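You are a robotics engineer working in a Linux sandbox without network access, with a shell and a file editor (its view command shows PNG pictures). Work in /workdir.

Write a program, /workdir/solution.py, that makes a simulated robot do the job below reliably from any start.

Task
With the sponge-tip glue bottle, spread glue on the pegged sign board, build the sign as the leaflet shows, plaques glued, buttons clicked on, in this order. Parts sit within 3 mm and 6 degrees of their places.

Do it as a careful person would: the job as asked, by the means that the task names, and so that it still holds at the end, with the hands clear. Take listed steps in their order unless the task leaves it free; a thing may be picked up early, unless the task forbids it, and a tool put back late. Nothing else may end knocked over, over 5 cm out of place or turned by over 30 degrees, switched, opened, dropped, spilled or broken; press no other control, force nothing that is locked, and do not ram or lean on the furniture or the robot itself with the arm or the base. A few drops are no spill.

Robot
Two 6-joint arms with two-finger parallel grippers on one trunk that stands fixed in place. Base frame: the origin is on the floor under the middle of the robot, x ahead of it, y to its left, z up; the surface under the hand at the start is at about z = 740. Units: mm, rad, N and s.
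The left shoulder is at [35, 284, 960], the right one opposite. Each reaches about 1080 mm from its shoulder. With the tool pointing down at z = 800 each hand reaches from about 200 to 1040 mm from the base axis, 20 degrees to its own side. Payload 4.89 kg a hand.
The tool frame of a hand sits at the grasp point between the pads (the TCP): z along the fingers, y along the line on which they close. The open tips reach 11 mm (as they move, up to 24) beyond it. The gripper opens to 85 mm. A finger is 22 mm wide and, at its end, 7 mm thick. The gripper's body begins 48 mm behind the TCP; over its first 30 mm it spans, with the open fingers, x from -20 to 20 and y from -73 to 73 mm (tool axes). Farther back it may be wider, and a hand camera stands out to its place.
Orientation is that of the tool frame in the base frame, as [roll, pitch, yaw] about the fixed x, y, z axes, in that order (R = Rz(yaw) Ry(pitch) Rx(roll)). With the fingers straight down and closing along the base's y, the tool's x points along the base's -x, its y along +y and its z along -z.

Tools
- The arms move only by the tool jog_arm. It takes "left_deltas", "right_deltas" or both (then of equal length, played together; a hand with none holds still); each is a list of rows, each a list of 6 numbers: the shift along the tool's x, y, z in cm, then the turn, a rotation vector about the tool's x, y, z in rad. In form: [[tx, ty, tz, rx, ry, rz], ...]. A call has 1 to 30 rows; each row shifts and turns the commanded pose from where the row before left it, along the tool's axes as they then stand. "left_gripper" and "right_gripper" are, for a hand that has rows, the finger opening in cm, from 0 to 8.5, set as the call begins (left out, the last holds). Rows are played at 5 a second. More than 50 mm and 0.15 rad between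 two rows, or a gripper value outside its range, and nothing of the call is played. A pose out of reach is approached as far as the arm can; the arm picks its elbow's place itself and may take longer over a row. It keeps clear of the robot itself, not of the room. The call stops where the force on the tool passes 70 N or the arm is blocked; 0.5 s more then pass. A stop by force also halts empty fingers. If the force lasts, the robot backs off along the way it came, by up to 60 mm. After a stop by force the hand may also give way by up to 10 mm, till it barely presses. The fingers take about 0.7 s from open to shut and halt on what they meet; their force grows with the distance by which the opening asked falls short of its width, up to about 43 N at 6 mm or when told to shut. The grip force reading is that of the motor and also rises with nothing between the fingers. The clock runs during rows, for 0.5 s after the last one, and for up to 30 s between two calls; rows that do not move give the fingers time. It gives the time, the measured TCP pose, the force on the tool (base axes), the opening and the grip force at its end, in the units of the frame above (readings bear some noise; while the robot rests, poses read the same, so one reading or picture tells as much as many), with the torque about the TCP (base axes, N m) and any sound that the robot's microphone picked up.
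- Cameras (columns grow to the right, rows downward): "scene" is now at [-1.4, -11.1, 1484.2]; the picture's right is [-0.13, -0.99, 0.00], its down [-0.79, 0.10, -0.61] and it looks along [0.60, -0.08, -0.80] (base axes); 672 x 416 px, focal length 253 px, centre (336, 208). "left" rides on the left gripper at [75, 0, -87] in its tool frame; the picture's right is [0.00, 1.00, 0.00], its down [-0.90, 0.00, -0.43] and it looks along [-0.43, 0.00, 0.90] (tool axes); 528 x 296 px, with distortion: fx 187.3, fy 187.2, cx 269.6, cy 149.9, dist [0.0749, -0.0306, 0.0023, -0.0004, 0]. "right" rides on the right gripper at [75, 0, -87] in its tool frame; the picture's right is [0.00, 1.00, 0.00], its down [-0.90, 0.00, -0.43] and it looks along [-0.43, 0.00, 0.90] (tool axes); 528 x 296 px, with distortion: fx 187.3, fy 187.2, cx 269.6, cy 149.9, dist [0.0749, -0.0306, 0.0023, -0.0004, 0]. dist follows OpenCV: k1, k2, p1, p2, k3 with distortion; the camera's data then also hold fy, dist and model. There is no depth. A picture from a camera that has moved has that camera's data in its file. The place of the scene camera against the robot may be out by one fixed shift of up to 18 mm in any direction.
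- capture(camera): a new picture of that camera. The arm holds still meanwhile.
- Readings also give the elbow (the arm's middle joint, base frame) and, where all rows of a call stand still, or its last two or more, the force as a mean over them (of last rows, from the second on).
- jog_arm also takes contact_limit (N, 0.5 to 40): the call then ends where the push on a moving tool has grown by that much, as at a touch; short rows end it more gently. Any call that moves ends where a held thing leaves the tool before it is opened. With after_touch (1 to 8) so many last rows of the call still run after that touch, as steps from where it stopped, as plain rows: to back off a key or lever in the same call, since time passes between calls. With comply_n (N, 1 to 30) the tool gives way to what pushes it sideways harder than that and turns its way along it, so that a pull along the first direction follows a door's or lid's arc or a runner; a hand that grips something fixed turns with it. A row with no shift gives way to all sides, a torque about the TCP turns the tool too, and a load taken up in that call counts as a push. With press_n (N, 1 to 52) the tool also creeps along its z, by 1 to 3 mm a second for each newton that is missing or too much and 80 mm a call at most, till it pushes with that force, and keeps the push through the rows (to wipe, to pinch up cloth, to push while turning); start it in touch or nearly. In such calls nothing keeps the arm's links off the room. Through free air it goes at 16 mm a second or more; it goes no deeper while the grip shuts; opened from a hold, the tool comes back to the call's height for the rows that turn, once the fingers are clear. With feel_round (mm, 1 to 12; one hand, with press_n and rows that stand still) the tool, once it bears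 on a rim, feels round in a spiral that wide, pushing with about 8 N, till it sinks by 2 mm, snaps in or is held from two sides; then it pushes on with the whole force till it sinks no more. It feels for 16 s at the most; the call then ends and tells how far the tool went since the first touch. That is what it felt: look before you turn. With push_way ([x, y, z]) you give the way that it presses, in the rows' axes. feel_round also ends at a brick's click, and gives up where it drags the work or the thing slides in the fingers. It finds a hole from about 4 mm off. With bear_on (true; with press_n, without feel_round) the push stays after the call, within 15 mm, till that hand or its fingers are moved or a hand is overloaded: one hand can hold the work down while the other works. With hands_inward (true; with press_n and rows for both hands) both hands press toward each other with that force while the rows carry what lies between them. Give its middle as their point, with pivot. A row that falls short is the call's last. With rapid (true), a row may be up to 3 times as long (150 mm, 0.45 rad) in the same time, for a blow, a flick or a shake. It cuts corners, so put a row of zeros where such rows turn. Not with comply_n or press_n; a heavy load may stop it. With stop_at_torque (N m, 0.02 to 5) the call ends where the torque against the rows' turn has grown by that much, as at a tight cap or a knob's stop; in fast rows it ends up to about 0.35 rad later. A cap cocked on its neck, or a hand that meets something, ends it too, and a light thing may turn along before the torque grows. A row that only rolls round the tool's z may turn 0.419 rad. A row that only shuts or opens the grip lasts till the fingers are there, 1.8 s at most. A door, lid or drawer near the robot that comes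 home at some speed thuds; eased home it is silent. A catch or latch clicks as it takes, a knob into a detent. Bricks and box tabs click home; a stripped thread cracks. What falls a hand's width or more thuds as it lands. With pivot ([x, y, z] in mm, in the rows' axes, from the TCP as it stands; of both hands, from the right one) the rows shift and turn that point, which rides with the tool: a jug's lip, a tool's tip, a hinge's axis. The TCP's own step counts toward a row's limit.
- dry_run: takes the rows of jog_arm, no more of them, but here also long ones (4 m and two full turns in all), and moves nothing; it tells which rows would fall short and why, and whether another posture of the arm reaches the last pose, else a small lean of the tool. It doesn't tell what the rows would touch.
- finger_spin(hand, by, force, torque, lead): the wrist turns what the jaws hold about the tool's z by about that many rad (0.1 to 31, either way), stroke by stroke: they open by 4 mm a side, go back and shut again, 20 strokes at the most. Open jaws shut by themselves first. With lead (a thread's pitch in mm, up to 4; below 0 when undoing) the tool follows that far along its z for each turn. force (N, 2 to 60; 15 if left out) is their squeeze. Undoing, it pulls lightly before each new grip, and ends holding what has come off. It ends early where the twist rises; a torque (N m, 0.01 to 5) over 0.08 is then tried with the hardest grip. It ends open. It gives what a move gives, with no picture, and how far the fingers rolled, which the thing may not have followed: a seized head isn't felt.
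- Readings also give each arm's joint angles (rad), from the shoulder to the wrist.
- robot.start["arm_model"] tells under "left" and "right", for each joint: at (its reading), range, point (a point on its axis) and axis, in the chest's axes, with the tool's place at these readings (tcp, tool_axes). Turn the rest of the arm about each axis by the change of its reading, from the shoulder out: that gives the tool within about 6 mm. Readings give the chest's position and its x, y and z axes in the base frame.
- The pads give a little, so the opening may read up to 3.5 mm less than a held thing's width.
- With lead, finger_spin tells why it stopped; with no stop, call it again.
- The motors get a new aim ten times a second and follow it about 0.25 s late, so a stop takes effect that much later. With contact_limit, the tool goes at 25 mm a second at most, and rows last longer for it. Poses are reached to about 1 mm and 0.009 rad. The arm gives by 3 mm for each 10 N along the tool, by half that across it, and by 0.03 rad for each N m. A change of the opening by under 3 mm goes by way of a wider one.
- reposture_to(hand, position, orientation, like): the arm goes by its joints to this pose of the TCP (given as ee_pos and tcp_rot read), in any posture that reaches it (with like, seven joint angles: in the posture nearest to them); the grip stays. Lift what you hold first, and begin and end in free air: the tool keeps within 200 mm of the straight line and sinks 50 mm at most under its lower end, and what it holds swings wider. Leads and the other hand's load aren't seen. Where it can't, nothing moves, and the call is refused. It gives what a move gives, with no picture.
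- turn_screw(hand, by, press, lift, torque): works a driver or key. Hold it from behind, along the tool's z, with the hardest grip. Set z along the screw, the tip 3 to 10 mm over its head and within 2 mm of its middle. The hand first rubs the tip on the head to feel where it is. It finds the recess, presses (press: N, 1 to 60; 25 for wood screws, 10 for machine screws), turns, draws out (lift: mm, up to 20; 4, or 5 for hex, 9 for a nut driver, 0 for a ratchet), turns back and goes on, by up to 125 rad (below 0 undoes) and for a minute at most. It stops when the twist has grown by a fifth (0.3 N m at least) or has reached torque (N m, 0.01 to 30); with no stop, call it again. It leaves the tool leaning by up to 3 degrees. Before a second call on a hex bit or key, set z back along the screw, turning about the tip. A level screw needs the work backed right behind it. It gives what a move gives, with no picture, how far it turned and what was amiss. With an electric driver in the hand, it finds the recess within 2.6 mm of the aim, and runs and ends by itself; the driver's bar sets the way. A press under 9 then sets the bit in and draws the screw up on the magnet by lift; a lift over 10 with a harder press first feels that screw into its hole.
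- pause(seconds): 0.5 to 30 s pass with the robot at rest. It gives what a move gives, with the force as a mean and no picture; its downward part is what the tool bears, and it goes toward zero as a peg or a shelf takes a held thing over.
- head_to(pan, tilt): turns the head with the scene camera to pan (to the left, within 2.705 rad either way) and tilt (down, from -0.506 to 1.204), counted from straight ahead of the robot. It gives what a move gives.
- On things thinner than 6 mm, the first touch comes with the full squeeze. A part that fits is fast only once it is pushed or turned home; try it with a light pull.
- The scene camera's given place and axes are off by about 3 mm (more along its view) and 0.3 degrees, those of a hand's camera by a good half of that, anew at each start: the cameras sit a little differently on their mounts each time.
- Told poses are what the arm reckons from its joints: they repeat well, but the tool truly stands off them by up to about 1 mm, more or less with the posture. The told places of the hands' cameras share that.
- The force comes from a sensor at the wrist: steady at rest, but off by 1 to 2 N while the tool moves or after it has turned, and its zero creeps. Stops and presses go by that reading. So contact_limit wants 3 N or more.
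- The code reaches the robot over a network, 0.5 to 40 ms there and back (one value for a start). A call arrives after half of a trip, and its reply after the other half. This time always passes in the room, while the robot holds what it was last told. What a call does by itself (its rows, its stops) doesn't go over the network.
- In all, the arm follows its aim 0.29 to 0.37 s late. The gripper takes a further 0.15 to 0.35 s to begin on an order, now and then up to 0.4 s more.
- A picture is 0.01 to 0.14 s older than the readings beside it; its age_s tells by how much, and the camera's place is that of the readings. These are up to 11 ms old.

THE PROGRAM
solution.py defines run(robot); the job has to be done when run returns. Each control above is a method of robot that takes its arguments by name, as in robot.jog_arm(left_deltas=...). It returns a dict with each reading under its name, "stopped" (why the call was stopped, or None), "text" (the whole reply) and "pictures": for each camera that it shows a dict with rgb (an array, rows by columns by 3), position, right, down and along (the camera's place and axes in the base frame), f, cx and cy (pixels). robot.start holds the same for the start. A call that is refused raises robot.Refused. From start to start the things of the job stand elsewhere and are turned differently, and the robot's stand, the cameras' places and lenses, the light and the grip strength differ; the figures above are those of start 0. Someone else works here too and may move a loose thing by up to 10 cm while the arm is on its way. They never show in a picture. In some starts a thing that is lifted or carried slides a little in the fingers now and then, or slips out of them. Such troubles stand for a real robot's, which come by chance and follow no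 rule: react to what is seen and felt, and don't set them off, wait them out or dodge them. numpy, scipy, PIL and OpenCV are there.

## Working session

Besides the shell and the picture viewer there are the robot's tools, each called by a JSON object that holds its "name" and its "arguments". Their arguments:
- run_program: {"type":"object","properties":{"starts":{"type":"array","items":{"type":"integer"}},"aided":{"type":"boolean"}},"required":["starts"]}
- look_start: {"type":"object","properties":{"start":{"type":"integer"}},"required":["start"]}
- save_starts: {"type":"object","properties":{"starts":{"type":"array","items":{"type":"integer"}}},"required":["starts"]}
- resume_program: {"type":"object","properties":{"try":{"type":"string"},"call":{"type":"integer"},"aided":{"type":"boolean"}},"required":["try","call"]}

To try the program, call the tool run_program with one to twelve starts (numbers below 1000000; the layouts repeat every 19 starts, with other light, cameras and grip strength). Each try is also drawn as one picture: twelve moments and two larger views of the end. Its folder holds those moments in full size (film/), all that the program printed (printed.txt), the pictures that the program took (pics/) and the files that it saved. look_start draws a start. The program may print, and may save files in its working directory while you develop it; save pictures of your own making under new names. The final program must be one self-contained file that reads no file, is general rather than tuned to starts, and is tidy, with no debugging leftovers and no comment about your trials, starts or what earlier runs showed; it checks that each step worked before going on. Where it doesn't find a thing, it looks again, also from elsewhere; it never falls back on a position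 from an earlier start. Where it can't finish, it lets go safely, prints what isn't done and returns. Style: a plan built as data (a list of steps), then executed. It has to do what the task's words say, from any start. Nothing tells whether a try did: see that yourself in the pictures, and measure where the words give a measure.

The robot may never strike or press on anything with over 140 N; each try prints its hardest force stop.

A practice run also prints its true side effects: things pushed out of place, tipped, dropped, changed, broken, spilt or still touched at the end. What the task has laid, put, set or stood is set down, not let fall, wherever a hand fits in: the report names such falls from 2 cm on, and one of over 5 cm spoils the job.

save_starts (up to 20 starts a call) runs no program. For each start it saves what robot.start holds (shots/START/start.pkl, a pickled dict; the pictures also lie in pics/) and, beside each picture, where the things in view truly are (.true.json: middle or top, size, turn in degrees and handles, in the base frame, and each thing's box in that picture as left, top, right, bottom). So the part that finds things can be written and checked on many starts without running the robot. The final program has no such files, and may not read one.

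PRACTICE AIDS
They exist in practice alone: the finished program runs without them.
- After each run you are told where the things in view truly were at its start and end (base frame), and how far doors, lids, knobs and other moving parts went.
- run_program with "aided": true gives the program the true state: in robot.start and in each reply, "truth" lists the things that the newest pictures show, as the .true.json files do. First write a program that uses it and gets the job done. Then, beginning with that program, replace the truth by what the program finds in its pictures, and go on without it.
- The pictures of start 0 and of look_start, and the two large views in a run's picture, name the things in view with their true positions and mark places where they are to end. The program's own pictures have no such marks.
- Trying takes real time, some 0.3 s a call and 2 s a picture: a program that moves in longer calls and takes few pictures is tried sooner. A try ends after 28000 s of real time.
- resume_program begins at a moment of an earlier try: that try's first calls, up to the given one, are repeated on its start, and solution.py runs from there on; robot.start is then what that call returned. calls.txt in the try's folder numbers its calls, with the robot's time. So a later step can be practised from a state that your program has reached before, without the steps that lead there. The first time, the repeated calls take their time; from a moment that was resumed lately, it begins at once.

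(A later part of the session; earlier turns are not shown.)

```bash
cd /workdir && cat src/90_job.py
```

```text
# ---------------------------------------------------------------------------------------------
# The job
# ---------------------------------------------------------------------------------------------

STROKE_ASIDE, STROKE_END = 21.0, 47.0   # the glue runs on both sides of a row of pegs
STROKE_LEANS = 0.04, 0.07, -0.05        # of the bottle, for a first pass and for further ones
STALE_AFTER = 215.0                     # seconds, after which no plaque is fetched for that glue
PITCHES = 0.25, -0.25, 0.5, -0.5        # leans of the hand, for parts that are hard to reach
HOVER = 14.0                            # from a part to the pegs' tips, for the last look


class Job(Handling):

    def __init__(self, robot):
        super().__init__(robot)
        self.glued_at = dict.fromkeys(ROWS, -np.inf)    # for each row that has no plaque yet
        self.bottle_home = None
        self.tampings = 0   # how often the part in work has been pushed down its pegs

    def get_bearings(self):
        self.leaflet = None
        self.find_board_and_leaflet()
        self.look_round(calibrating=True)

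    def follow_board(self, view):
        """The board is loose, so each close view of it is used to keep track of it."""
        found = self.fit_sign([view], self.board)
        if found.score < 0.4:
            raise Setback("the board has moved")
        self.move_board(found.pose)

    def clear_board(self, wanted):
        """Takes off the board what has come to lie on it, but for the kind that is wanted next."""
        for thing in [thing for thing in self.loose if self.is_over_board(thing)]:
            if thing.kind is BOTTLE and wanted is not BOTTLE:
                self.put_bottle_back()
            elif thing.kind is not wanted and thing.kind.grips:
                self.put_aside(self.take([thing], self.part_holds(thing.kind, shift(z=60))))

    # Glue

    def bottle_holds(self, arm, bottle):
        for pitch in (0, 0.45, -0.45, 0.8, -0.8, 1.25, -1.25, 1.57, -1.57, 2.0, -2.0):
            hold = shift(z=11) @ turn(y=pitch) @ FINGERS_DOWN @ shift(z=-14)
            yield hold, 33, self.gluing_hold(arm, hold)[0] - 3 * abs(pitch)

    def gluing_hold(self, arm, hold):
        """Turns a hold so that the bottle can only swing along a stroke, not toward the pegs."""
        hold = turn(z=np.arctan2(hold[0, 1], hold[1, 1])) @ hold
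        ends = [self.bottle_at(x, y) for x in (STROKE_END, -STROKE_END) for y in (115, -115)]
        points = self.around(self.board, *[thing for thing in self.loose if thing.kind is BOTTLE])
        return max(((min(self.merit(arm, end @ option, 33, points) for end in ends), option)
                    for option in (hold, turn(z=PI) @ hold)), key=lambda option: option[0])

    def bottle_at(self, x, y, lean=0.0):
        """The bottle's pose with its sponge at a place on the board."""
        return self.board @ shift(x, y) @ turn(y=lean) @ shift(z=BOTTLE.half[2])

    def glue_age(self, row):
        return max(arm.time for arm in self.arms) - self.glued_at[row]

    def spread_glue(self):
        """Spreads glue wherever a plaque is still to go and the glue isn't fresh."""
        self.clear_board(BOTTLE)
        arm = self.take(self.all_of(BOTTLE), self.bottle_holds)
        if self.bottle_home is None:
            self.bottle_home = arm.taken_from
        for row in [row for row in self.glued_at if self.glue_age(row) > 90]:
            for y in (row + STROKE_ASIDE, row - STROKE_ASIDE):
                if not any(self.stroke(arm, y, lean) > 0.8 for lean in STROKE_LEANS):
                    raise Setback("the sponge leaves too little glue")
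            self.glued_at[row] = arm.time

    def put_bottle_back(self):
        for _ in range(5):
            arm = next((arm for arm in self.arms if arm.held), None)
            if arm:
                self.stand_bottle(arm)
            bottle = self.all_of(BOTTLE)[0]
            if not is_upright(bottle.pose) or self.is_over_board(bottle):
                self.take([bottle], self.bottle_holds)
            elif arm is None or self.refit(bottle, self.inspect(arm, bottle, shift(z=-35) @ arm.pose)):
                return
            else:
                self.find_again(arm, bottle)
        raise Setback("the bottle doesn't stay standing")

    def stroke(self, arm, y, lean):
        """Draws the sponge along the board, away from the camera; returns the share that got glue."""
        hold = self.gluing_hold(arm, inv(arm.held.pose))[1]
        way = np.sign(hold[0, 0])
        start = self.bottle_at(way * STROKE_END, y, -way * lean)
        self.travel(arm, shift(z=32) @ start @ hold)
        self.follow_board(self.look_at_load(arm))
        seen = inv(arm.held.pose)
        hold = turn(z=np.arctan2(*seen[:2, 1]) - np.arctan2(*hold[:2, 1])) @ seen
        arm.settle(shift(z=22) @ start @ hold, [place_of(arm.held.pose)], 0.7)
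        if not arm.touch_down(34, 3, step=3.5):
            raise Setback("the sponge didn't meet the board")
        arm.held.pose = inv(arm.pose) @ at_height(arm.pose @ arm.held.pose, start[2, 3])
        end = shift(*(-2 * way * STROKE_END * self.board[:3, 0])) @ arm.pose
        arm.press(6, [arm.pose] + arm.line(arm.pose, end, 5))
        arm.rise(32)
        view = arm.look()
        view.cover(apply(arm.pose, arm.held.cloud()))
        return self.glue_share(view, y)

    def glue_share(self, view, y):
        """How much of a stroke's line looks yellower than the bare board beside it."""
        lines = [[(x, y + aside, 0.5) for x in range(-40, 41, 4)] for aside in (-9, 9, -1.5, 1.5)]
        pixels = view.project(apply(self.board, lines))
        colours = sample(view.image, pixels) + 0.04
        yellowness = np.log(colours[..., :2].mean(2) / colours[..., 2])
        in_view = sample(view.clear, pixels).min(0) > 0.99
        wet = yellowness[2:].max(0) > np.median(yellowness[:2]) + 0.03
        return (wet & in_view).sum() / max(in_view.sum(), 8)

    def stand_bottle(self, arm):
        """Puts the bottle back where it stood, or into its stand if it was found tipped over."""
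        stands = [thing.pose for thing in self.loose if thing.kind is CUP]
        home = self.bottle_home
        place = self.free_places(BOTTLE, [np.eye(4)], home, room_wanted=8)[0]
        if stands and (tilt_of(home) > 0.2 or gap(place, home) > 46 or gap(stands[0], home) < 15):
            place = shift(z=BOTTLE.half[2] - CUP.half[2]) @ stands[0]
        place = place_of(place)
        self.travel(arm, shift(z=42) @ self.tool_for(arm, shift(*place)))
        self.look_at_load(arm)
        tool = shift(*place) @ turn(z=yaw_of(arm.pose @ arm.held.pose)) @ inv(arm.held.pose)
        arm.settle(shift(z=37) @ tool, [place_of(arm.held.pose)], 0.7)
        if not arm.touch_down(47, 4, step=3) or arm.pose[2, 3] > tool[2, 3] + 10:
            raise Setback("the bottle didn't come to stand")
        self.let_go(arm, 25)

    # Parts

    def part_holds(self, kind, place):
        """The ways to hold a part, by how well they let it be put in its place."""
        pose = self.board @ place
        points = self.around(pose)
        options = {arm: [] for arm in self.arms}
        styles = [(depth, 0) for depth in kind.depths] + [(kind.depths[0], pitch) for pitch in PITCHES]
        for arm, (rank, (x, y, angle, width)), (depth, pitch), flip in itertools.product(
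                self.arms, enumerate(kind.grips), styles, (0, PI) if kind.folds == 2 else (0,)):
            hold = (shift(x, y, kind.half[2] - depth + 11 * abs(np.sin(pitch))) @ turn(z=angle + flip)
                    @ turn(y=pitch) @ shift(z=tip_reach(width)) @ FINGERS_DOWN)
            merit = self.best_turn(arm, kind, pose, hold, width, points)[0]
            unseen_end = kind is LONG_RAIL and hold[1, 0] * y <= 0
            options[arm].append((hold, width, merit - 0.4 * rank - 0.8 * unseen_end - 6 * abs(pitch)
                                 - 0.8 * (depth != kind.depths[0])))
        return lambda arm, part: options[arm] if is_upright(part.pose) else self.tipping_holds(part)

    def fetch(self, kind, place):
        """Picks up a part right side up, turning one over first if need be; returns the arm."""
        for _ in range(6):
            parts = self.all_of(kind)
            arm = self.take(list(filter(self.is_over_board, parts)) or parts, self.part_holds(kind, place))
            if is_upright(arm.taken_from):
                return arm
            (self.roll_over if kind in RAILS else self.tip_over)(arm)
        raise Setback(f"the {kind.name} doesn't come to stand")

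    @staticmethod
    def tipping_holds(part):
        """Holds from above, off the part's middle, best with the camera where its top leans."""
        lie = turn(z=-np.arctan2(part.pose[1, 2], part.pose[0, 2])) @ moved_to(part.pose, np.zeros(3))
        cloud, aside = apply(lie, part.kind.cloud), 26 if part.kind in RAILS else 5
        for angle, merit in ((PI, -tilt_of(lie)), (PI / 2, -5), (-PI / 2, -5)):
            width = np.ptp(apply(turn(z=-angle), cloud)[:, 1])
            for lift in (2.5, 5) if width < 70 else ():
                yield (inv(lie) @ turn(z=angle) @ shift(-aside, 0, cloud[:, 2].min() + lift + tip_reach(width))
                       @ FINGERS_DOWN, width, merit - lift / 3)

    def roll_over(self, giver):
        """Passes a rail that lay on its side to the other hand, which sets it down upright."""
        taker, rail = self.other(giver), giver.held
        options = []
        for x, yaws in itertools.product((450, 520, 590), itertools.product((0, PI), repeat=2)):
            give, take = (shift(x) @ turn(-arm.side * PI / 4) @ turn(z=yaw) @ FINGERS_DOWN
                          for arm, yaw in zip((giver, taker), yaws))
            middle = place_of(give @ rail.pose)
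            take = moved_to(take, middle + (middle[0] - x, 0, 0)) @ shift(z=2 - tip_reach(16))
            lift = shift(z=max(self.raised(arm, tool, 40)[2, 3] - tool[2, 3]
                               for arm, tool in ((giver, give), (taker, take))))
            options.append((min(giver.ease(lift @ give), taker.ease(lift @ take)), lift @ give, lift @ take))
        _, give, take = max(options, key=lambda option: option[0])
        self.travel(giver, give)
        take = giver.pose @ inv(give) @ take
        taker.follow(self.route(taker, take @ shift(z=-45), 36), opening=36, rapid=True)
        taker.go(take, 5, contact_limit=6)
        taker.grip(0)
        if abs(taker.opening - 16) < 2:
            pose = inv(taker.pose) @ giver.pose @ rail.pose
            taker.held, giver.held = Thing(rail.kind, pose @ turn(PI * (pose[2, 2] > 0))), None
            taker.taken_from = shift(self.middle[0], self.middle[1] + 250 * taker.side)
        empty = giver if taker.held else taker
        empty.grip(36)
        empty.go(empty.pose @ shift(z=-50))
        if not taker.held:
            raise Setback(f"the other hand missed the {rail.kind.name}")
        self.put_aside(taker)

    def tip_over(self, arm):
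        """Sets the load down turned so far toward upright that it tips on to its next side."""
        lean = turn(y=min(tilt_of(arm.taken_from), 1.08)) @ FINGERS_DOWN
        lean = shift(*-place_of(lean @ arm.held.pose)[:2], -apply(lean, arm.held.cloud())[:, 2].min()) @ lean
        options = []
        kind = arm.held.kind
        for place in self.free_places(kind, [np.eye(4)], shift(*self.middle + (0, 270 * arm.side)))[:60:3]:
            spot = place_of(place) - kind.half * UP
            points = self.around(shift(*spot))
            tools = [shift(*spot) @ turn(z=yaw) @ lean for yaw in np.arange(12) * PI / 6]
            heights = self.safe_heights(arm, tools, arm.opening, -20)
            options += [(self.merit(arm, tool, arm.opening, points), tool)
                        for tool, height in zip(tools, heights) if height < tool[2, 3]]
        merit, tool = max(options, key=lambda option: option[0], default=(-np.inf, None))
        if merit == -np.inf:
            raise Setback(f"there is no room to turn the {arm.held.kind.name} over")
        part = self.set_down(arm, tool)
        self.find_again(arm, part)

    def seat_for(self, kind, place, pose):
        """A place on the board, turned as a part at that pose is."""
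        return min((place @ spin for spin in kind.turns()),
                   key=lambda seat: norm(offset(self.board @ seat, pose)[3:]))

    def threaded(self, kind, place):
        """The loose part, if any, that already is on the pegs of a place."""
        for part in self.all_of(kind):
            error = offset(self.board @ self.seat_for(kind, place, part.pose), part.pose)
            if norm(error[:2]) < 2.5 and norm(error[3:]) < (0.15 if kind.folds else 0.4):
                return part
        return None

    def glue_on(self, kind, place, force):
        """Mounts a plaque, with new glue if the old has begun to dry."""
        row = place[1, 3]
        if self.glue_age(row) > STALE_AFTER and not self.threaded(kind, place):
            self.spread_glue()
            self.put_bottle_back()
        self.mount(kind, place, force)
        del self.glued_at[row]

    def mount(self, kind, place, force):
        """Puts a part on its pegs, unless it is on them, presses it home and checks how it sits."""
        self.clear_board(kind)
        part, home = self.threaded(kind, place), False
        if part is None or self.tampings >= 2:
            self.tampings = 0
            arm = self.fetch(kind, place)
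            home = self.press_home(arm, kind, self.thread(arm, place), force)
            if kind is PLAQUE and not any(self.sticks(arm, force) for _ in range(2)):
                self.glued_at[place[1, 3]] = -np.inf
                arm.rise(25)
                raise Setback("the glue doesn't hold the plaque")
            part = self.let_go(arm, 6)
        if not home:
            arm = self.tamp(part, place, 1.5 * force)
        self.check_seat(arm, part, place)

    def sticks(self, arm, force):
        """Tells by a light pull whether the board comes with the plaque; then presses it again."""
        start = arm.pose[2, 3]
        for _ in range(9):
            pull = -arm.go(shift(z=2) @ arm.pose)[f"{arm.hand}_ft_force"][2]
            if pull > 3.5 or arm.pose[2, 3] > start + 4:
                break
        stuck = pull > 2.8
        if not stuck:
            view = arm.look()
            lifted, at_rest = (confirm(view, BOARD, shift(z=by) @ self.board).score
                               for by in (arm.pose[2, 3] - start, 0))
            stuck = lifted > at_rest
        arm.press(force, [arm.pose] * 12)
        return stuck

    def thread(self, arm, place):
        """Lowers the load over its pegs. Returns the tool's height for when it is home."""
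        kind = arm.held.kind
        seat = inv(self.board) @ self.tool_for(arm, self.board @ place) @ arm.held.pose
        tips = apply(inv(seat), [(x, y, height) for x, y, _, height in PEGS])
        tips = tips[(np.abs(tips[:, :2]) < kind.half[:2]).all(1)]
        depth = tips[:, 2].max() + kind.half[2]

        def tool_at(height):
            return shift(z=height) @ self.board @ seat @ inv(arm.held.pose)

        def is_on():
            return arm.pose[2, 3] < tool_at(depth - 3)[2, 3] and gap(arm.pose, tool_at(0)) < 3

        def feel(radius, sink=0.0):
            """A wiggle about the nearest hole, which sweeps the farthest one across its peg."""
            nearest = apply(arm.pose, min(mouths, key=norm))
            return wiggle(arm.pose, nearest, radius, 0.02 * (len(mouths) > 1), sink)

        for _ in range(3):
            self.travel(arm, tool_at(depth + HOVER))
            self.follow_board(self.look_at_load(arm))
            mouths = apply(arm.held.pose, tips - depth * UP)
            arm.settle(tool_at(depth + 2.5), np.clip(mouths, -80, 80))
            arm.clicked = False
            arm.touch_down(7.5, 5, step=1.3)
            for radius in (0.9, 1.6):
                if not is_on():
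                    arm.press(4, feel(radius))
            if is_on():
                if kind is LONG_RAIL:   # it gives in the fingers, so a perched end isn't felt
                    arm.follow(feel(0.5, sink=3))
                arm.touch_down(max(arm.pose[2, 3] - tool_at(-1)[2, 3], 1), 6)
                if arm.pose[2, 3] > tool_at(3.5)[2, 3]:
                    arm.press(7, feel(1.0))
                return tool_at(0)[2, 3]
        raise Setback(f"the {kind.name} doesn't go on its pegs")

    @staticmethod
    def press_home(arm, kind, height, force):
        """Tells whether the part went all the way down, or clicked if it is a button."""
        arm.press(force, [arm.pose] * (18 if kind is PLAQUE else 6))
        return arm.clicked if kind is BUTTON else abs(arm.pose[2, 3] - height) < 2

    def tamp(self, part, place, force):
        """Pushes a part down its pegs with the fingertips, and returns the arm that did."""
        def on_top(arm, thing):
            for x, y, angle, width in part.kind.grips:
                for flip in (0, PI):
                    yield (shift(x, y, part.kind.half[2] + tip_reach(width - 16)) @ turn(z=angle + flip)
                           @ FINGERS_DOWN, width - 16, -np.hypot(x, y) / 20)
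        part.pose = self.board @ self.seat_for(part.kind, place, part.pose)
        grasp = self.best_grasp([part], self.arms, on_top)
        if grasp is None:
            raise Setback(f"no hand can press the {part.kind.name}")
        arm, tool = grasp.arm, part.pose @ grasp.hold
        self.travel(arm, shift(z=38) @ tool, grasp.width)
        arm.settle(shift(z=30) @ tool, [(0, 0, 20)], 0.7)
        self.tampings += 1
        if not arm.touch_down(34, 5, step=3):
            raise Setback(f"the {part.kind.name} isn't on its pegs")
        for radius in (0, 1.5, 2.5):
            if radius:
                arm.press(7, wiggle(arm.pose, place_of(arm.pose), radius))
            if self.press_home(arm, part.kind, tool[2, 3], force) or abs(arm.pose[2, 3] - tool[2, 3]) < 1.5:
                arm.rise(35)
                return arm
        raise Setback(f"the {part.kind.name} doesn't go home")

    def check_seat(self, arm, part, place):
        view, seat = arm.look(), self.seat_for(part.kind, place, part.pose)
        self.follow_board(view)
        if confirm(view, part.kind, self.board @ seat).belief < 0.35:
            raise Setback(f"the {part.kind.name} doesn't sit right")
        self.loose.remove(part)
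        self.mounted.append(Thing(part.kind, seat))
        self.sign += part.kind.shape.placed(seat)
        self.tampings = 0

    # Setbacks

    def free_hands(self):
        """Sets down what is held, and lifts the hands clear."""
        self.failed_grasps += [self.last_grasp] if self.last_grasp else []
        for arm in self.arms:
            if arm.held:
                arm.read(arm.robot.pause(seconds=1.0))
            if arm.held and arm.opening < 5:
                self.let_go(arm, 5)
            if arm.held:
                (self.stand_bottle if arm.held.kind is BOTTLE else self.put_aside)(arm)
            if arm.pose[2, 3] < TABLE_Z + 130:
                arm.rise(TABLE_Z + 140 - arm.pose[2, 3])

    def lower_loads(self):
        """Sets down, right where it is, a load that found no better place."""
        for arm in self.arms:
            if arm.held:
                arm.touch_down(arm.pose[2, 3] - TABLE_Z, 4)
                self.let_go(arm, 10)

    def withdraw(self):
        for arm in self.arms:
            self.park(arm)


@dataclass
class Step:
    text: str
    action: object
    arguments: tuple = ()


def make_plan():
    """The job in the leaflet's order."""
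    def parts(kinds, places, force, action=Job.mount):
        return [Step(f"put on {kind.name} {i + 1} of {len(places)}", action,
                     (kind, shift(*place), force))
                for i, (kind, place) in enumerate(zip(itertools.cycle(kinds), places))]
    return [
        Step("find the board and the parts", Job.get_bearings),
        Step("spread the glue", Job.spread_glue),
        Step("put the bottle back", Job.put_bottle_back),
        *parts([PLAQUE], [(0, y, 4) for y in ROWS], 15, Job.glue_on),
        *parts([SNOWFLAKE], [(0, y, 5) for y in (47, -47)], 8),
        *parts([RED_H, GREEN_H], [(-27, y, 14) for y in ROWS], 9),
        *parts([RED_O, GREEN_O], [(27, y, 14) for y in ROWS], 9),
        *parts([SHORT_RAIL], [(0, y, 10) for y in (147, -147)], 12),
        *parts([LONG_RAIL], [(x, 0, 10) for x in (-72, 72)], 12),
        *parts([BUTTON], [(x, y, 27) for x in (-72, 72) for y in (143, -143)], 20),
        Step("take the hands away", Job.withdraw),
    ]


def execute(job, step, attempts=6):
    """Does a step, with a new look round after each setback. Returns the last one, if it fails."""
    trouble = None
    for attempt in range(attempts):
        try:
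            if attempt and step.action is not Job.get_bearings:
                job.free_hands()
                job.look_round()
            return step.action(job, *step.arguments)
        except (Setback, job.robot.Refused) as setback:
            trouble = setback
    return trouble


def run(robot):
    job, plan = Job(robot), make_plan()
    for done, step in enumerate(plan):
        trouble = execute(job, step)
        if trouble:
            for action in (Job.free_hands, Job.lower_loads, Job.withdraw):
                execute(job, Step("leave things safe", action), attempts=1)
            print(f"Stopped: {trouble}. Not done: {'; '.join(step.text for step in plan[done:])}.")
            return
    print("The sign is built.")
```

```bash
cd /workdir && cat src/80_hands.py
```

```text
# ---------------------------------------------------------------------------------------------
# Picking things up and setting them down
# ---------------------------------------------------------------------------------------------

@dataclass
class Grasp:
    merit: float
    arm: Arm
    thing: Thing
    hold: np.ndarray    # the tool's pose in the thing's frame
    width: float


class Handling(Workplace):

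    def __init__(self, robot):
        super().__init__(robot)
        self.last_grasp = None      # (arm, tool pose)
        self.failed_grasps = []

    def around(self, pose, without=None):
        """The obstacles near a pose, the mats included."""
        points = np.vstack([self.obstacles(without), self.mats])
        return points[norm(points[:, :2] - pose[:2, 3], axis=1) < 220]

    def merit(self, arm, tool, width, points):
        """How good a pose is for closing or opening the fingers: by room round them and by reach."""
        ease = min(arm.ease(tool), arm.ease(shift(z=60) @ tool))
        lowest = min(apply(tool @ pose, CORNERS * half)[:, 2].min() for pose, half in gripper_boxes(width))
        if ease < 3 or lowest < TABLE_Z - 1 or arm.links(tool)[0][:, 2].min() < TABLE_Z + 105:
            return -np.inf
        room = min(clearance(tool, width, points) - 1, clearance(tool, width + 6, points))
        if room < -3:
            return -np.inf
        failures = sum(hand is arm and norm(offset(pose, tool) / (12, 12, 12, 0.4, 0.4, 0.4)) < 1
                       for hand, pose in self.failed_grasps if gap(pose, tool) < 12)
        return (min(room, 2.5) + min(room, 10) / 10 + min(ease, 60) / 40 - 1.5 * failures
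                - abs(arm.roll(tool)) / 10 - norm(place_of(tool) - arm.base) / 1000
                - 2 * abs(tool[2, 1]) - 0.5 * abs(tool[2, 0]))

    def best_turn(self, arm, kind, pose, hold, width, points):
        """The best of the holds that are alike for a kind of thing at a pose, with its merit."""
        return max(((self.merit(arm, pose @ spin @ hold, width, points), spin)
                    for spin in kind.turns()), key=lambda option: option[0])

    def best_grasp(self, things, arms, holds):
        """The best grasp, if any; holds(arm, thing) lists (hold, width, merit for what follows)."""
        grasps = []
        for arm, thing in itertools.product(arms, things):
            points = self.around(thing.pose, thing)
            for hold, width, later in holds(arm, thing):
                if later > -np.inf:
                    merit, spin = self.best_turn(arm, thing.kind, thing.pose, hold, width, points)
                    grasps.append(Grasp(merit + later, arm, thing, spin @ hold, width))
        return max((grasp for grasp in grasps if grasp.merit > -np.inf),
                   key=lambda grasp: grasp.merit, default=None)

    def all_of(self, kind):
        things = [thing for thing in self.loose if thing.kind is kind]
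        if not things:
            raise Setback(f"no {kind.name} is in sight")
        return things

    def laid_flat(self, kind, pose):
        """The nearest pose in which a thing stands on the table, a mat or the board."""
        on_mat = (norm(self.mats[:, :2] - pose[:2, 3], axis=1) < 3).any()
        levels = self.board[2, 3] - np.array([0, BOARD_HEIGHT - on_mat * MAT_THICKNESS])
        z = min(levels + kind.half[2], key=lambda level: abs(level - pose[2, 3]))
        return shift(*pose[:2, 3], z) @ turn(z=yaw_of(pose))

    def refit(self, thing, views):
        """Updates a thing's pose from close views; tells whether the last one shows it there."""
        if not views:
            return False
        kind, behind = thing.kind, self.tall_things(thing) + [(self.sign, self.board)]
        found = identify(views, kind, thing.pose, behind, lean=0.1)
        flat = self.laid_flat(kind, found.pose)
        if tilt_of(found.pose) < max(0.07, 1.8 / kind.half.max()) and abs(flat[2, 3] - found.pose[2, 3]) < 4:
            flat = identify(views, kind, flat, behind, lean=1e-4, lift=0.02, alone=True)
            found = flat if flat.belief > found.belief - 0.1 else found
        elsewhere = identify(views[-1:], kind, found.pose, behind, alone=True)
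        there = confirm(views[-1], kind, found.pose, behind)
        if there.belief < 0.3 or there.score < elsewhere.score - 0.25:
            return False
        thing.pose = found.pose
        return True

    def find_again(self, arm, thing):
        """Seeks a thing round the place from which it has gone."""
        x, y = thing.pose[:2, 3]
        others = [other for other in self.loose if other is not thing] + self.on_board()
        views = self.look_from(arm, [camera_over(x + dx, y + dy, TABLE_Z + 270)
                                     for dx, dy in ((-30, 40), (80, -40))])
        chart = Chart(views, (x - 250, y - 250), (x + 250, y + 250))
        chart.blank(others)
        found = discover(chart, thing.kind, 1, others) if views else []
        if not found or found[0].score < 0.4:
            raise Setback(f"the {thing.kind.name} has gone")
        thing.pose = found[0].pose

    def inspect(self, arm, thing, tool):
        """Looks at a thing from both sides above a tool pose; returns the views that have it in sight."""
        along = apply(inv(tool), thing.cloud())[:, 0]
        camera = along.mean() + (105 if thing.kind is BOTTLE else max(20, np.ptp(along) / 2 - 25))
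        views = self.look_from(arm, [shift(z=95) @ tool @ shift(camera - CAMERA_IN_TOOL[0], aside)
                                     for aside in (55, -55)])
        return [view for view in views if showing([view], thing.kind, thing.pose, least=0.45)]

    def take(self, things, holds):
        """Picks up one of the things in a hold that suits what follows; returns the arm.

        If none lies so that it can be, one is first carried or dragged to a better place.
        """
        def any_holds(arm, thing):
            return [(hold, width, max(later, -5)) for hold, width, later in holds(arm, thing)]

        for _ in range(6):
            grasp = self.best_grasp(things, self.arms, holds)
            makeshift = None if grasp else self.best_grasp(things, self.arms, any_holds)
            if grasp and self.pick_up(grasp, holds):
                return grasp.arm
            if makeshift and self.pick_up(makeshift, any_holds):
                things = [self.put_aside(makeshift.arm, holds)]
            if not grasp and not makeshift:
                self.drag_out(things)
        raise Setback(f"the {things[0].kind.name} can't be picked up")

    def pick_up(self, grasp, holds):
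        """Goes for a grasp, looking on the way; tells whether the thing was there to be taken."""
        arm, thing = grasp.arm, grasp.thing
        self.last_grasp = arm, thing.pose @ grasp.hold
        views = self.inspect(arm, thing, thing.pose @ grasp.hold)
        if views and not self.refit(thing, views):
            self.find_again(arm, thing)
            return False
        grasp = self.best_grasp([thing], [arm], holds)
        if grasp is None:
            return False
        tool, points = thing.pose @ grasp.hold, self.around(thing.pose, thing)
        opening = grasp.width + np.clip(clearance(tool, grasp.width, points), 5, 14)
        self.last_grasp = arm, tool
        self.hover(arm, thing, tool, opening)
        if not self.refit(thing, views + [arm.look()]):
            self.find_again(arm, thing)
            return False
        aim = min((thing.pose @ spin @ grasp.hold for spin in thing.kind.turns()),
                  key=lambda pose: norm(offset(tool, pose)[3:]))
        if gap(aim, tool) > 6 or norm(offset(tool, aim)[3:]) > 0.3:
            return False
        self.close_on(arm, thing, aim, grasp.width)
        return True

    def hover(self, arm, thing, tool, opening):
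        """Goes to just above a thing, straight over a tool pose."""
        self.travel(arm, self.raised(arm, tool, opening), opening)
        spare = arm.pose[2, 3] - tip_reach(0) - thing.cloud()[:, 2].max() - 18
        if spare > 10 and arm.touch_down(spare, 6, step=5):
            raise Setback(f"the hand met something above the {thing.kind.name}")

    def close_on(self, arm, thing, tool, width):
        arm.settle(at_height(tool, arm.pose[2, 3] - 4), [(0, 0, 20)], 0.7)
        if arm.touch_down(arm.pose[2, 3] - tool[2, 3], 6, step=4):
            tips = apply(arm.pose, tip_reach(width) * UP)
            if arm.pose[2, 3] > tool[2, 3] + 2.5 and tips[2] > thing.pose[2, 3] - 1:
                raise Setback(f"the fingers met something beside the {thing.kind.name}")
        arm.grip(0)
        if not width - 4.5 < arm.opening < width + 2.5:
            arm.grip(width + 12)
            raise Setback(f"the fingers missed the {thing.kind.name}")
        # The pads have centred the thing between them, and left it as it lay otherwise.
        held = inv(tool) @ thing.pose
        held[[0, 2], 3] = place_of(inv(arm.pose) @ thing.pose)[[0, 2]]
        arm.held, arm.taken_from = Thing(thing.kind, held), thing.pose
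        self.loose.remove(thing)
        arm.rise(10)

    def look_at_load(self, arm):
        """Finds how the load sits in the fingers. Returns the view, with the load masked."""
        view, kind, pose = arm.look(), arm.held.kind, arm.pose @ arm.held.pose
        spread = (1.5, 1.5, 0.25, 0.003, 0.003, 0.05 if kind.folds else 0.003)
        found = fit([view], kind.shape, pose, spread, (3, 2, 1.5, 1.2))
        slid = identify([view], kind, pose, lean=0.15, alone=True)
        found = slid if slid.score > found.score + 0.08 else found
        if found.score < 0.35:
            raise Setback(f"the {kind.name} has shifted in the fingers")
        arm.held.pose = inv(arm.pose) @ found.pose
        view.cover(apply(found.pose, kind.cloud))
        return view

    def room_and_ground(self, without=None):
        """Maps of the distance to the nearest thing, and of the height of table and mats."""
        free = np.uint8(relief(self.obstacles(without), 0) == 0)
        ground = cv2.morphologyEx(relief(self.mats), cv2.MORPH_CLOSE, np.ones((3, 3)))
        return 4 * cv2.distanceTransform(free, cv2.DIST_L2, 5), ground

    def free_places(self, kind, lies, near, room_wanted=40):
        """Poses in which a thing would rest in one of the ways; level, roomy and near ones first."""
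        room, ground = self.room_and_ground()
        edges = cv2.morphologyEx(ground, cv2.MORPH_GRADIENT, np.ones((5, 5)))
        steps = np.array(list(itertools.product(range(-600, 601, 15), repeat=2)))
        spots = near[:2, 3] + steps
        spots = spots[(np.abs(spots - self.middle - (30, 0)) < (180, 480)).all(1) | ~steps.any(1)]
        places = []
        for lie in lies:
            cloud = apply(lie, kind.cloud)
            points = spots[:, None] + cloud[::3, :2]
            overhang = np.maximum(self.middle[0] - 190 - points[..., 0].min(1), 0)
            least_room = room[cells(points)].min(1)
            costs = (norm(spots - near[:2, 3], axis=1) + 50 * edges[cells(points)].max(1)
                     + 10 * overhang - 15 * np.minimum(least_room, room_wanted))
            heights = ground[cells(points)].max(1) - cloud[:, 2].min()
            places += [(costs[i], shift(*spots[i], heights[i]) @ lie) for i in np.flatnonzero(least_room > 6)]
        return [pose for _, pose in sorted(places, key=lambda place: place[0])]

    def drag_out(self, things):
        """Slides a thing that no hand can pinch toward open space, with the shut fingers on its top."""
        def touches(arm, thing):
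            cloud, move = thing.cloud(), self.way_out(thing)
            top = shift(*thing.pose[:2, 3], np.percentile(cloud[:, 2], 85))
            points = self.around(move @ top, thing)
            for yaw, pitch in itertools.product(np.arange(12) * PI / 6, (0, 0.3, -0.3, 0.6, -0.6)):
                tool = (top @ turn(z=yaw) @ turn(y=pitch) @ shift(-11 * np.sign(pitch), 0, tip_reach(0))
                        @ FINGERS_DOWN)
                yield min(self.merit(arm, pose, 0, points) for pose in (tool, move @ tool)), tool, move
        (merit, tool, move), arm, thing = max(
            ((touch, arm, thing) for arm in self.arms for thing in things for touch in touches(arm, thing)),
            key=lambda option: option[0][0])
        if merit == -np.inf or (thing.kind is BOTTLE and is_upright(thing.pose)):
            raise Setback(f"no hand can get at the {thing.kind.name}")
        self.last_grasp = arm, tool
        before, views = thing.pose, self.inspect(arm, thing, tool)
        self.hover(arm, thing, tool, 30)
        if self.refit(thing, views + [arm.look()]):
            if gap(before, thing.pose) > 3:
                return
            arm.grip(0)
            if arm.touch_down(arm.pose[2, 3] - tool[2, 3] + 8, 4, step=3):
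                arm.press(8, [arm.pose] * 2 + arm.line(arm.pose, move @ arm.pose, 3))
                thing.pose = move @ thing.pose
            arm.rise(30)
        self.find_again(arm, thing)

    def way_out(self, thing):
        """A shift that takes a thing toward easy reach, clear of others and not against a mat's edge."""
        room, ground = self.room_and_ground(thing)
        cloud, easy = thing.cloud(), self.easy_place(thing.pose)

        def worth(move):
            path = cloud + np.linspace(0.2, 1, 9)[:, None, None] * place_of(move)
            climbs = ground[cells(path)].max() > np.percentile(cloud[:, 2], 15) + 4
            return (min(room[cells(path[-1])].min(), 25) - 6 * (room[cells(path)].min(1) < 2).sum()
                    - 40 * climbs - 0.5 * gap(move @ thing.pose, easy))
        return max((shift(length * np.cos(angle), length * np.sin(angle))
                    for length in (35, 55, 75) for angle in np.arange(24) * PI / 12), key=worth)

    def set_down(self, arm, tool, leeway=6.0):
        """Lowers the load at a tool pose till it rests, lets go and returns it."""
        self.travel(arm, shift(z=leeway + 6) @ tool)
        arm.touch_down(2 * leeway + 8, 3.5, step=2)
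        return self.let_go(arm, 5)

    def let_go(self, arm, wider):
        self.loose.append(Thing(arm.held.kind, arm.pose @ arm.held.pose))
        arm.held = None
        arm.grip(arm.opening + wider)
        arm.rise(35)
        return self.loose[-1]

    def put_aside(self, arm, holds=None):
        """Sets the load down at a free place, upright if it can, and where the holds can get at it."""
        kind, pose = arm.held.kind, arm.taken_from
        for lie in (turn(z=yaw_of(pose)), moved_to(pose, np.zeros(3))):
            lies = [turn(z=yaw) @ lie for yaw in np.arange(8) * PI / 4]
            for place in self.free_places(kind, lies, self.easy_place(pose) if holds else pose)[:700:7]:
                tool = place @ inv(arm.held.pose)
                if self.merit(arm, tool, arm.opening, self.around(place)) > 1.5 and (
                        not holds or self.best_grasp([Thing(kind, place)], self.arms, holds)):
                    return self.set_down(arm, tool)
        raise Setback(f"there is no room for the {kind.name}")

    def easy_place(self, pose):
        """A place in easy reach of the hands, on that pose's side of the board."""
        x, y = self.middle
        return shift(max(x, 450), y + 230 * np.sign(pose[1, 3] - y))

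    def tool_for(self, arm, pose):
        """The best tool pose that has the load at a pose, or at one just like it."""
        hold = inv(arm.held.pose)
        merit, spin = self.best_turn(arm, arm.held.kind, pose, hold, arm.opening, self.around(pose))
        if merit == -np.inf:
            raise Setback(f"the hand can't take the {arm.held.kind.name} there as it holds it")
        return pose @ spin @ hold
```

```bash
cd /workdir && cat src/70_table.py src/60_arm.py
```

```text
# ---------------------------------------------------------------------------------------------
# What is on the table, and moving about above it
# ---------------------------------------------------------------------------------------------

def camera_over(x, y, z, yaw=0.0):
    """The tool pose that has the hand camera at a place, looking nearly straight down."""
    return shift(x, y, z) @ turn(z=yaw) @ turn(y=0.35) @ FINGERS_DOWN @ shift(*-CAMERA_IN_TOOL)


def relief(points, floor=TABLE_Z):
    """A map of the points' heights, to be indexed with cells."""
    heights = np.full((450, 450), floor, np.float32)
    np.maximum.at(heights, cells(points), points[:, 2])
    return heights


def cells(points):
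    indices = np.clip((points[..., :2] + (0, 900)) // 4, 0, 449).astype(int)
    return indices[..., 0], indices[..., 1]


class Workplace:
    """Knows where things are, and moves one arm at a time clear of them."""

    def __init__(self, robot):
        self.robot = robot
        self.left, self.right = self.arms = Arm(robot, "left"), Arm(robot, "right")
        self.board = None               # the board's pose
        self.sign = BOARD.shape         # the board with what is on it
        self.mounted = []               # Things, posed on the board
        self.loose, self.leaflet = [], None
        self.middle = None              # of the area that the kit lies in
        self.mats = np.zeros((0, 3))
        self.surveys = 0

    def other(self, arm):
        return self.left if arm is self.right else self.right

    def on_board(self):
        return [Thing(part.kind, self.board @ part.pose) for part in self.mounted]

    def obstacles(self, without=None):
        if self.board is None or self.leaflet is None:
            return np.zeros((0, 3))
        things = [Thing(BOARD, self.board), self.leaflet] + self.on_board() + self.loose
        return np.vstack([thing.cloud() for thing in things if thing is not without])

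    def is_over_board(self, thing):
        return (np.abs(apply(inv(self.board), thing.cloud()))[:, :2] < BOARD.half[:2] - 2).all(1).any()

    def tall_things(self, without=None):
        return [(thing.kind.shape, thing.pose) for thing in self.loose
                if thing.kind in (BOTTLE, CUP) and thing is not without]

    # Moving

    def safe_heights(self, arm, poses, opening, margin, floor=15):
        """For each pose, the least height of the tool at which it clears everything."""
        heights = cv2.dilate(relief(self.obstacles(), TABLE_Z + floor),
                             cv2.getStructuringElement(cv2.MORPH_ELLIPSE, (9, 9)))
        body = np.vstack([gripper_cloud(opening), gripper_cloud(arm.opening)]
                         + ([arm.held.cloud()] if arm.held else []))
        clouds = [np.vstack([apply(pose, body), *(arm.links(pose)[0][:, None] + CORNERS * (32, 32, 50))])
                  for pose in poses]
        return np.array([pose[2, 3] + (heights[cells(cloud)] - cloud[:, 2]).max() + margin
                         for pose, cloud in zip(poses, clouds)])

    def raised(self, arm, pose, opening=WIDE_OPEN):
        return at_height(pose, max(pose[2, 3], *self.safe_heights(arm, [pose], opening, 13)))

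    def route(self, arm, goal, opening):
        """A way up, across and down to the goal. A load goes low, round tall things if it can."""
        step, turn_step = (45, 0.25) if arm.held else (66, 0.33)
        margin = 12 + (min(arm.held.kind.half.max() / 5, 12) if arm.held else 0)
        line = [arm.pose] + arm.line(arm.pose, goal, step / 3, turn_step / 3)
        aside = np.cross(unit(place_of(goal) - place_of(arm.pose)), UP)
        shares = np.linspace(0, 1, len(line))
        slope = 0.7 * np.maximum(np.abs(shares - shares[:, None]) * len(line) * step / 3 - step, 0)
        floor = 15 if arm.held or gap(arm.pose, goal) < 30 else 100
        routes = []
        for detour in (0, 60, -60, 130, -130, 200, -200):
            poses = [shift(*(detour * np.sin(PI * share) * aside)) @ pose
                     for share, pose in zip(shares, line)]
            if detour and (abs(detour) > gap(arm.pose, goal) or not self.covers(poses[len(line) // 2])):
                continue
            heights = (self.safe_heights(arm, poses, opening, margin, floor) - slope).max(1)
            poses = [at_height(pose, max(pose[2, 3], z)) for pose, z in zip(poses, heights)]
            if min(map(arm.ease, poses)) >= min(arm.ease(arm.pose), 0) - 8:
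                routes.append(((heights.max() if arm.held else 0) + 0.1 * abs(detour), poses))
        if not routes:
            raise Setback("no way there for the arm")
        poses = min(routes, key=lambda route: route[0])[1]
        across = poses[:1]
        for pose in poses[1:]:
            change = offset(across[-1], pose)
            if max(norm(change[:3]) / step, norm(change[3:]) / turn_step) > 0.75 or pose is poses[-1]:
                across.append(pose)
        up = arm.line(arm.pose, poses[0]) + poses[:1] if poses[0][2, 3] > arm.pose[2, 3] + 2 else []
        down = poses[-1:] + arm.line(poses[-1], goal) if poses[-1][2, 3] > goal[2, 3] + 2 else []
        return up + across[1:] + down + [goal]

    def covers(self, pose):
        """Whether a pose is over the area that the kit lies in."""
        return self.middle is None or (np.abs(pose[:2, 3] - self.middle) < (175, 520)).all()

    def travel(self, arm, goal, opening=None):
        """Takes a tool to a pose, once the other arm is out of the way."""
        if goal is not arm.parking:
            self.park(self.other(arm))
        poses = self.route(arm, goal, arm.opening if opening is None else opening)
        arm.follow(poses, opening=opening, rapid=True)

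    def park(self, arm):
        if norm(place_of(arm.pose) - place_of(arm.parking)) > 25:
            self.travel(arm, arm.parking)

    def look_from(self, arm, poses):
        """Takes a view at each pose, or at the nearest one that the arm reaches with ease."""
        views = []
        for pose in (self.raised(arm, pose) for pose in poses):
            inward = unit(((520, 180 * arm.side, 0) - place_of(pose)) * (1, 1, 0))
            nearby = (self.raised(arm, shift(*(by * inward)) @ pose) for by in range(0, 151, 25))
            pose = next((pose for pose in nearby if arm.ease(pose) > 10), None)
            if pose is not None:
                self.travel(arm, pose, WIDE_OPEN)
                views.append(arm.look())
        return views

    # Looking

    def seek(self, kind, places, low, high):
        """Looks from above all that may stand on the table, until the thing is found."""
        views = []
        for x, y, yaw in places:
            arm = self.left if y > 70 else self.right
            views += self.look_from(arm, [camera_over(x, y, TABLE_Z + 400, -arm.side * yaw)])
            found = discover(Chart(views, low, high), kind, 1, [], TABLE_Z) if len(views) > 1 else []
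            if found and found[0].score > 0.47:
                return found[0]
        raise Setback(f"the {kind.name} isn't in sight")

    def find_board_and_leaflet(self):
        """The sign's top is the end of the board that points away from the robot."""
        places = [(450, -80, 0), (650, 0, 0), (800, 100, 1.5), (500, 150, 1.5), (500, -200, 1.5)]
        pose = self.seek(BOARD, places, (200, -350), (950, 350)).pose
        x, y = self.middle = pose[:2, 3]
        self.left.wall = y + HALF_TABLE
        self.board = (shift(x, y, TABLE_Z + BOARD_HEIGHT)
                      @ turn(z=wrap(yaw_of(pose) + PI / 2, PI) - PI / 2))
        places = [(x + 220, y - 170, 1.4), (x + 220, 60, 1.4), (x + 150, y, 0), (x + 200, 150, 1.4)]
        self.leaflet = self.seek(LEAFLET, places, (x + 150, y - 400), (x + 420, y + 400))

    def calibrate(self, arm):
        """Calibrates a hand's camera on the board's pegs, and returns the views."""
        views = self.look_from(arm, [
            self.board @ shift(y=y, z=125) @ turn(z=yaw) @ turn(y=pitch) @ FINGERS_DOWN
            for y, yaw, pitch in ((90, 0, 0.4), (-110, 0, -0.2), (-20, PI / 2, 0.2),
                                  (-110, PI, 0.4), (90, PI, -0.2))])
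        rough = identify(views, BOARD, self.board, lean=0.002)
        arm.mount, pose = calibrate(views, BOARD.shape, rough.pose)
        if len(views) < 4 or identify(views, BOARD, pose, lean=0.002).score < 0.5:
            raise Setback("the board isn't where it was seen")
        self.board = shift(*place_of(pose)) @ turn(z=yaw_of(pose))
        return views

    def side_views(self, arm, offsets):
        """Views of one side of the kit's area; each survey takes them from other places."""
        dx, dy, yaw = ((0, 0, 0), (45, 70, 0.5), (-35, -60, -0.5))[self.surveys % 3]
        return self.look_from(arm, [
            camera_over(*(self.middle + (x + dx, arm.side * (y + dy))), TABLE_Z + 260, -arm.side * yaw)
            for x, y in offsets])

    def look_round(self, calibrating=False):
        """Surveys the table, and again from elsewhere while something is unaccounted for."""
        for attempt in range(2):
            self.survey(calibrating and not attempt)
            if len(self.loose + self.mounted) == sum(kind.count for kind in LOOSE_KINDS):
                break

    def survey(self, calibrating):
        """Finds all the loose things anew."""
        views = []
        for arm in sorted(self.arms, key=lambda arm: arm.pose[2, 3]):
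            views += self.calibrate(arm) if calibrating else self.side_views(arm, [(arm.side * 100, 0)])
            views += self.side_views(arm, [(-130, 240), (-60, 430), (90, 230), (200, 400)])
        self.surveys += 1
        chart = Chart(views, self.middle - (260, 600), self.middle + (340, 600))
        if not calibrating:
            self.find_sign(chart)
        self.find_mats(chart)
        earlier, self.loose = self.loose, []
        chart.blank(self.on_board())
        for kind in LOOSE_KINDS:
            wanted = kind.count - sum(part.kind is kind for part in self.mounted)
            for ground in (TABLE_Z + 4, self.board[2, 3] + 18):
                found = discover(chart, kind, wanted, self.loose + self.on_board(), ground,
                                 [thing.pose for thing in earlier if thing.kind is kind])
                self.loose, wanted = self.loose + found, wanted - len(found)
                chart.blank(found if kind is not BOTTLE else [])

    def find_mats(self, chart):
        self.mats = np.zeros((0, 3))
        for kind, side in zip(MATS, (1, -1)):
            seeds = chart.seeds(kind, TABLE_Z + MAT_THICKNESS, 12)
            for pose in [pose for pose in seeds if side * (pose[1, 3] - self.middle[1]) > 0][:1]:
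                pose = fit(chart.views, kind.shape, pose, (8, 8, 0.01, 1e-4, 1e-4, 0.05), (6, 4, 2), "mat").pose
                self.mats = np.vstack([self.mats, apply(pose, kind.cloud)])

    def fit_sign(self, views, pose, reaches=(4, 3, 2, 1.5, 1.2)):
        found = fit(views, self.sign, pose, (3, 3, 0.3, 0.001, 0.001, 0.02), reaches[:-2],
                    behind=self.tall_things())
        return fit(views, self.sign, pose, (3, 3, 0.3, 0.001, 0.001, 0.02), reaches[-2:],
                   behind=self.tall_things(), start=found.pose)

    def find_sign(self, chart):
        """Finds the board again, by its pegs or by the parts on it."""
        def best_of(poses):
            return max((self.fit_sign(showing(chart.views, BOARD, pose), pose) for pose in poses),
                       key=lambda found: found.belief)
        guesses = [self.board, *chart.seeds(BOARD, TABLE_Z, 3)]
        for kind in {part.kind for part in self.mounted} - {SNOWFLAKE, BUTTON}:
            guesses += [seed @ inv(part.pose) for seed in chart.seeds(kind, TABLE_Z + 16, kind.count)
                        for part in self.mounted if part.kind is kind for seed in (seed, seed @ turn(z=PI))]
        guesses += [pose @ turn(z=PI) for pose in guesses[1:4]]
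        found = best_of(at_height(pose, self.board[2, 3]) for pose in guesses
                        if abs(wrap(yaw_of(pose) - yaw_of(self.board))) < PI / 2)
        if found.score < 0.35:
            raise Setback("the board isn't in sight")
        self.move_board(found.pose)

    def move_board(self, pose):
        self.board = shift(*pose[:2, 3], self.board[2, 3]) @ turn(z=yaw_of(pose))


# ---------------------------------------------------------------------------------------------
# The arms
# ---------------------------------------------------------------------------------------------

class Setback(Exception):
    """A step didn't go as meant; it may be tried again after a new look round."""


STILL = [0.0] * 6


def wiggle(tool, pivot, radius, swing=0.0, sink=0.0):
    """Tool poses that take a point twice round a circle while swinging to and fro about it."""
    angles = np.arange(16) * PI / 8
    return [shift(radius * np.cos(2 * angle), radius * np.sin(2 * angle), -sink * angle / (2 * PI))
            @ shift(*pivot) @ turn(z=swing * np.sin(angle)) @ shift(*-pivot) @ tool
            for angle in angles] + [shift(z=-sink) @ tool]


class Arm:
    HAND_LENGTH, WRIST_LINK, SIDE_OFFSET, JOINT_RADIUS = 242.0, 100.0, 134.0, 56.0

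    def __init__(self, robot, hand):
        self.robot, self.hand = robot, hand
        self.side = 1 if hand == "left" else -1
        self.base = np.add(robot.start["chest position"], robot.start["arm_model"][hand]["point"][0])
        self.parking = shift(*(self.base + (420, -55 * self.side, 330))) @ FINGERS_DOWN
        self.wall = abs(self.base[1]) + 130     # the y beyond which a wall may stand
        self.mount = np.eye(4)      # how the camera truly sits, against its told place
        self.held = None            # a Thing, posed in the tool frame
        self.taken_from = None      # the pose in which that lay
        self.clicked = False
        self.read(robot.start)

    def read(self, reply):
        self.pose = shift(*reply[f"{self.hand}_ee_pos"])
        self.pose[:3, :3] = Rotation.from_euler("xyz", reply[f"{self.hand}_tcp_rot"]).as_matrix()
        self.opening, self.time = reply[f"{self.hand}_width"], reply["t"]
        self.clicked = self.clicked or any(word in str(reply.get("heard")) for word in ("snap", "click"))
        return reply

    def look(self):
        picture = self.robot.capture(camera=self.hand)["pictures"][self.hand]
        return View(picture, self.mount, self.pose, self.opening)

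    def links(self, pose):
        """The middles of the three wrist joints, from the hand back, and the elbow's axis."""
        wrist = place_of(pose) - self.HAND_LENGTH * pose[:3, 2]
        x, y = (wrist - self.base)[:2]
        aside = self.side * self.SIDE_OFFSET
        heading = np.arctan2(y, x) + np.arcsin(aside / max(np.hypot(x, y), 135))
        axis = np.array([-np.sin(heading), np.cos(heading), 0])
        bend = wrist - self.WRIST_LINK * unit(np.cross(pose[:3, 2], axis))
        return np.array([wrist, bend, bend + aside * axis]), axis

    def roll(self, pose):
        """The angle of the last joint."""
        axis = self.links(pose)[1]
        return np.arctan2(axis @ pose[:3, 0], axis @ pose[:3, 1])

    def ease(self, pose):
        """How far, in about mm, a pose is within reach and keeps off trunk, other arm and wall."""
        wrist, _, forearm = self.links(pose)[0]
        stretch = norm(forearm - self.base)
        across = np.clip((-self.side * wrist[1] - 120) / 2, 0, 35)
        return min(800 - stretch, stretch - 170, norm((wrist - self.base)[:2]) - 285,
                   300 * (2.95 - abs(self.roll(pose))), apply(pose, CAMERA_IN_TOOL)[0] - 140,
                   pose[0, 3] - 73 * abs(pose[0, 1]) - 60 * pose[0, 2] - 160,
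                   wrist[0] - 220 - across, self.wall - self.JOINT_RADIUS - forearm[1])

    def line(self, start, end, step=45.0, turn_step=0.14):
        """Poses after start up to end. The wrist rolls the way that its range allows."""
        roll = self.roll(end) - self.roll(start)
        change = offset(start, end @ turn(z=-roll))
        angle = norm(change[3:] + roll * start[:3, 2])
        count = int(max(norm(change[:3]) / step, 1.05 * angle / turn_step)) + 1
        return [nudged(start, share * change) @ turn(z=share * roll)
                for share in np.arange(1, count + 1) / count]

    def play(self, rows, opening=None, **options):
        """Plays rows; any stop but an awaited touch is a setback."""
        if opening is not None:
            options[f"{self.hand}_gripper"] = float(np.clip(opening, 0, WIDE_OPEN)) / 10
        for first in range(0, len(rows), 30):
            options[f"{self.hand}_deltas"] = rows[first:first + 30]
            reply = self.read(self.robot.jog_arm(**options))
            stop = reply["stopped"] or ""
            if "as was asked" in stop or ("held" in stop and not self.held):
                break
            if stop or "out of reach" in reply["text"]:
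                raise Setback(stop or "a pose is out of reach")
        return reply

    def follow(self, poses, **options):
        steps = [inv(a) @ b for a, b in zip([self.pose] + poses, poses)]
        return self.play([[*map(float, place_of(step) / 10), *map(float, rotvec(step))]
                          for step in steps], **options)

    def go(self, goal, step=45.0, **options):
        return self.follow(self.line(self.pose, goal, step), **options)

    def rise(self, by):
        """After a press the arm's aim lies below the tool, so a first move may fall short."""
        goal = shift(z=by) @ self.pose
        for _ in range(3):
            if goal[2, 3] > self.pose[2, 3] + 6:
                self.follow(self.line(self.pose, goal, 20) + [goal])

    def touch_down(self, by, force, step=2.5):
        """Sinks by up to that much; tells whether the tool met something."""
        return bool(self.go(shift(z=-by) @ self.pose, step, contact_limit=force)["stopped"])

    def press(self, force, poses, **options):
        """Goes through the poses while pushing straight down."""
        way = [float(value) for value in -self.pose[2, :3]]
        return self.follow(poses, press_n=force, push_way=way, **options)

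    def grip(self, opening):
        self.play([STILL], opening)

    def settle(self, goal, points, tolerance=0.25):
        """Brings the tool to a pose so that the points (tool frame) are within the tolerance.

        The joints stick in small moves, so it comes in from a way off and then corrects.
        """
        run_up = nudged(goal, (1.5, 1.5, 4, 0, 0, 0.02))
        for attempt in range(9):
            approach = self.line(self.pose, run_up) + [run_up] + self.line(run_up, goal, 1.5)
            self.follow([goal, goal] if attempt % 5 else approach)
            misses = norm((apply(self.pose, points) - apply(goal, points))[:, :2], axis=1)
            if misses.max() < tolerance + 0.04 * attempt:
                break
```

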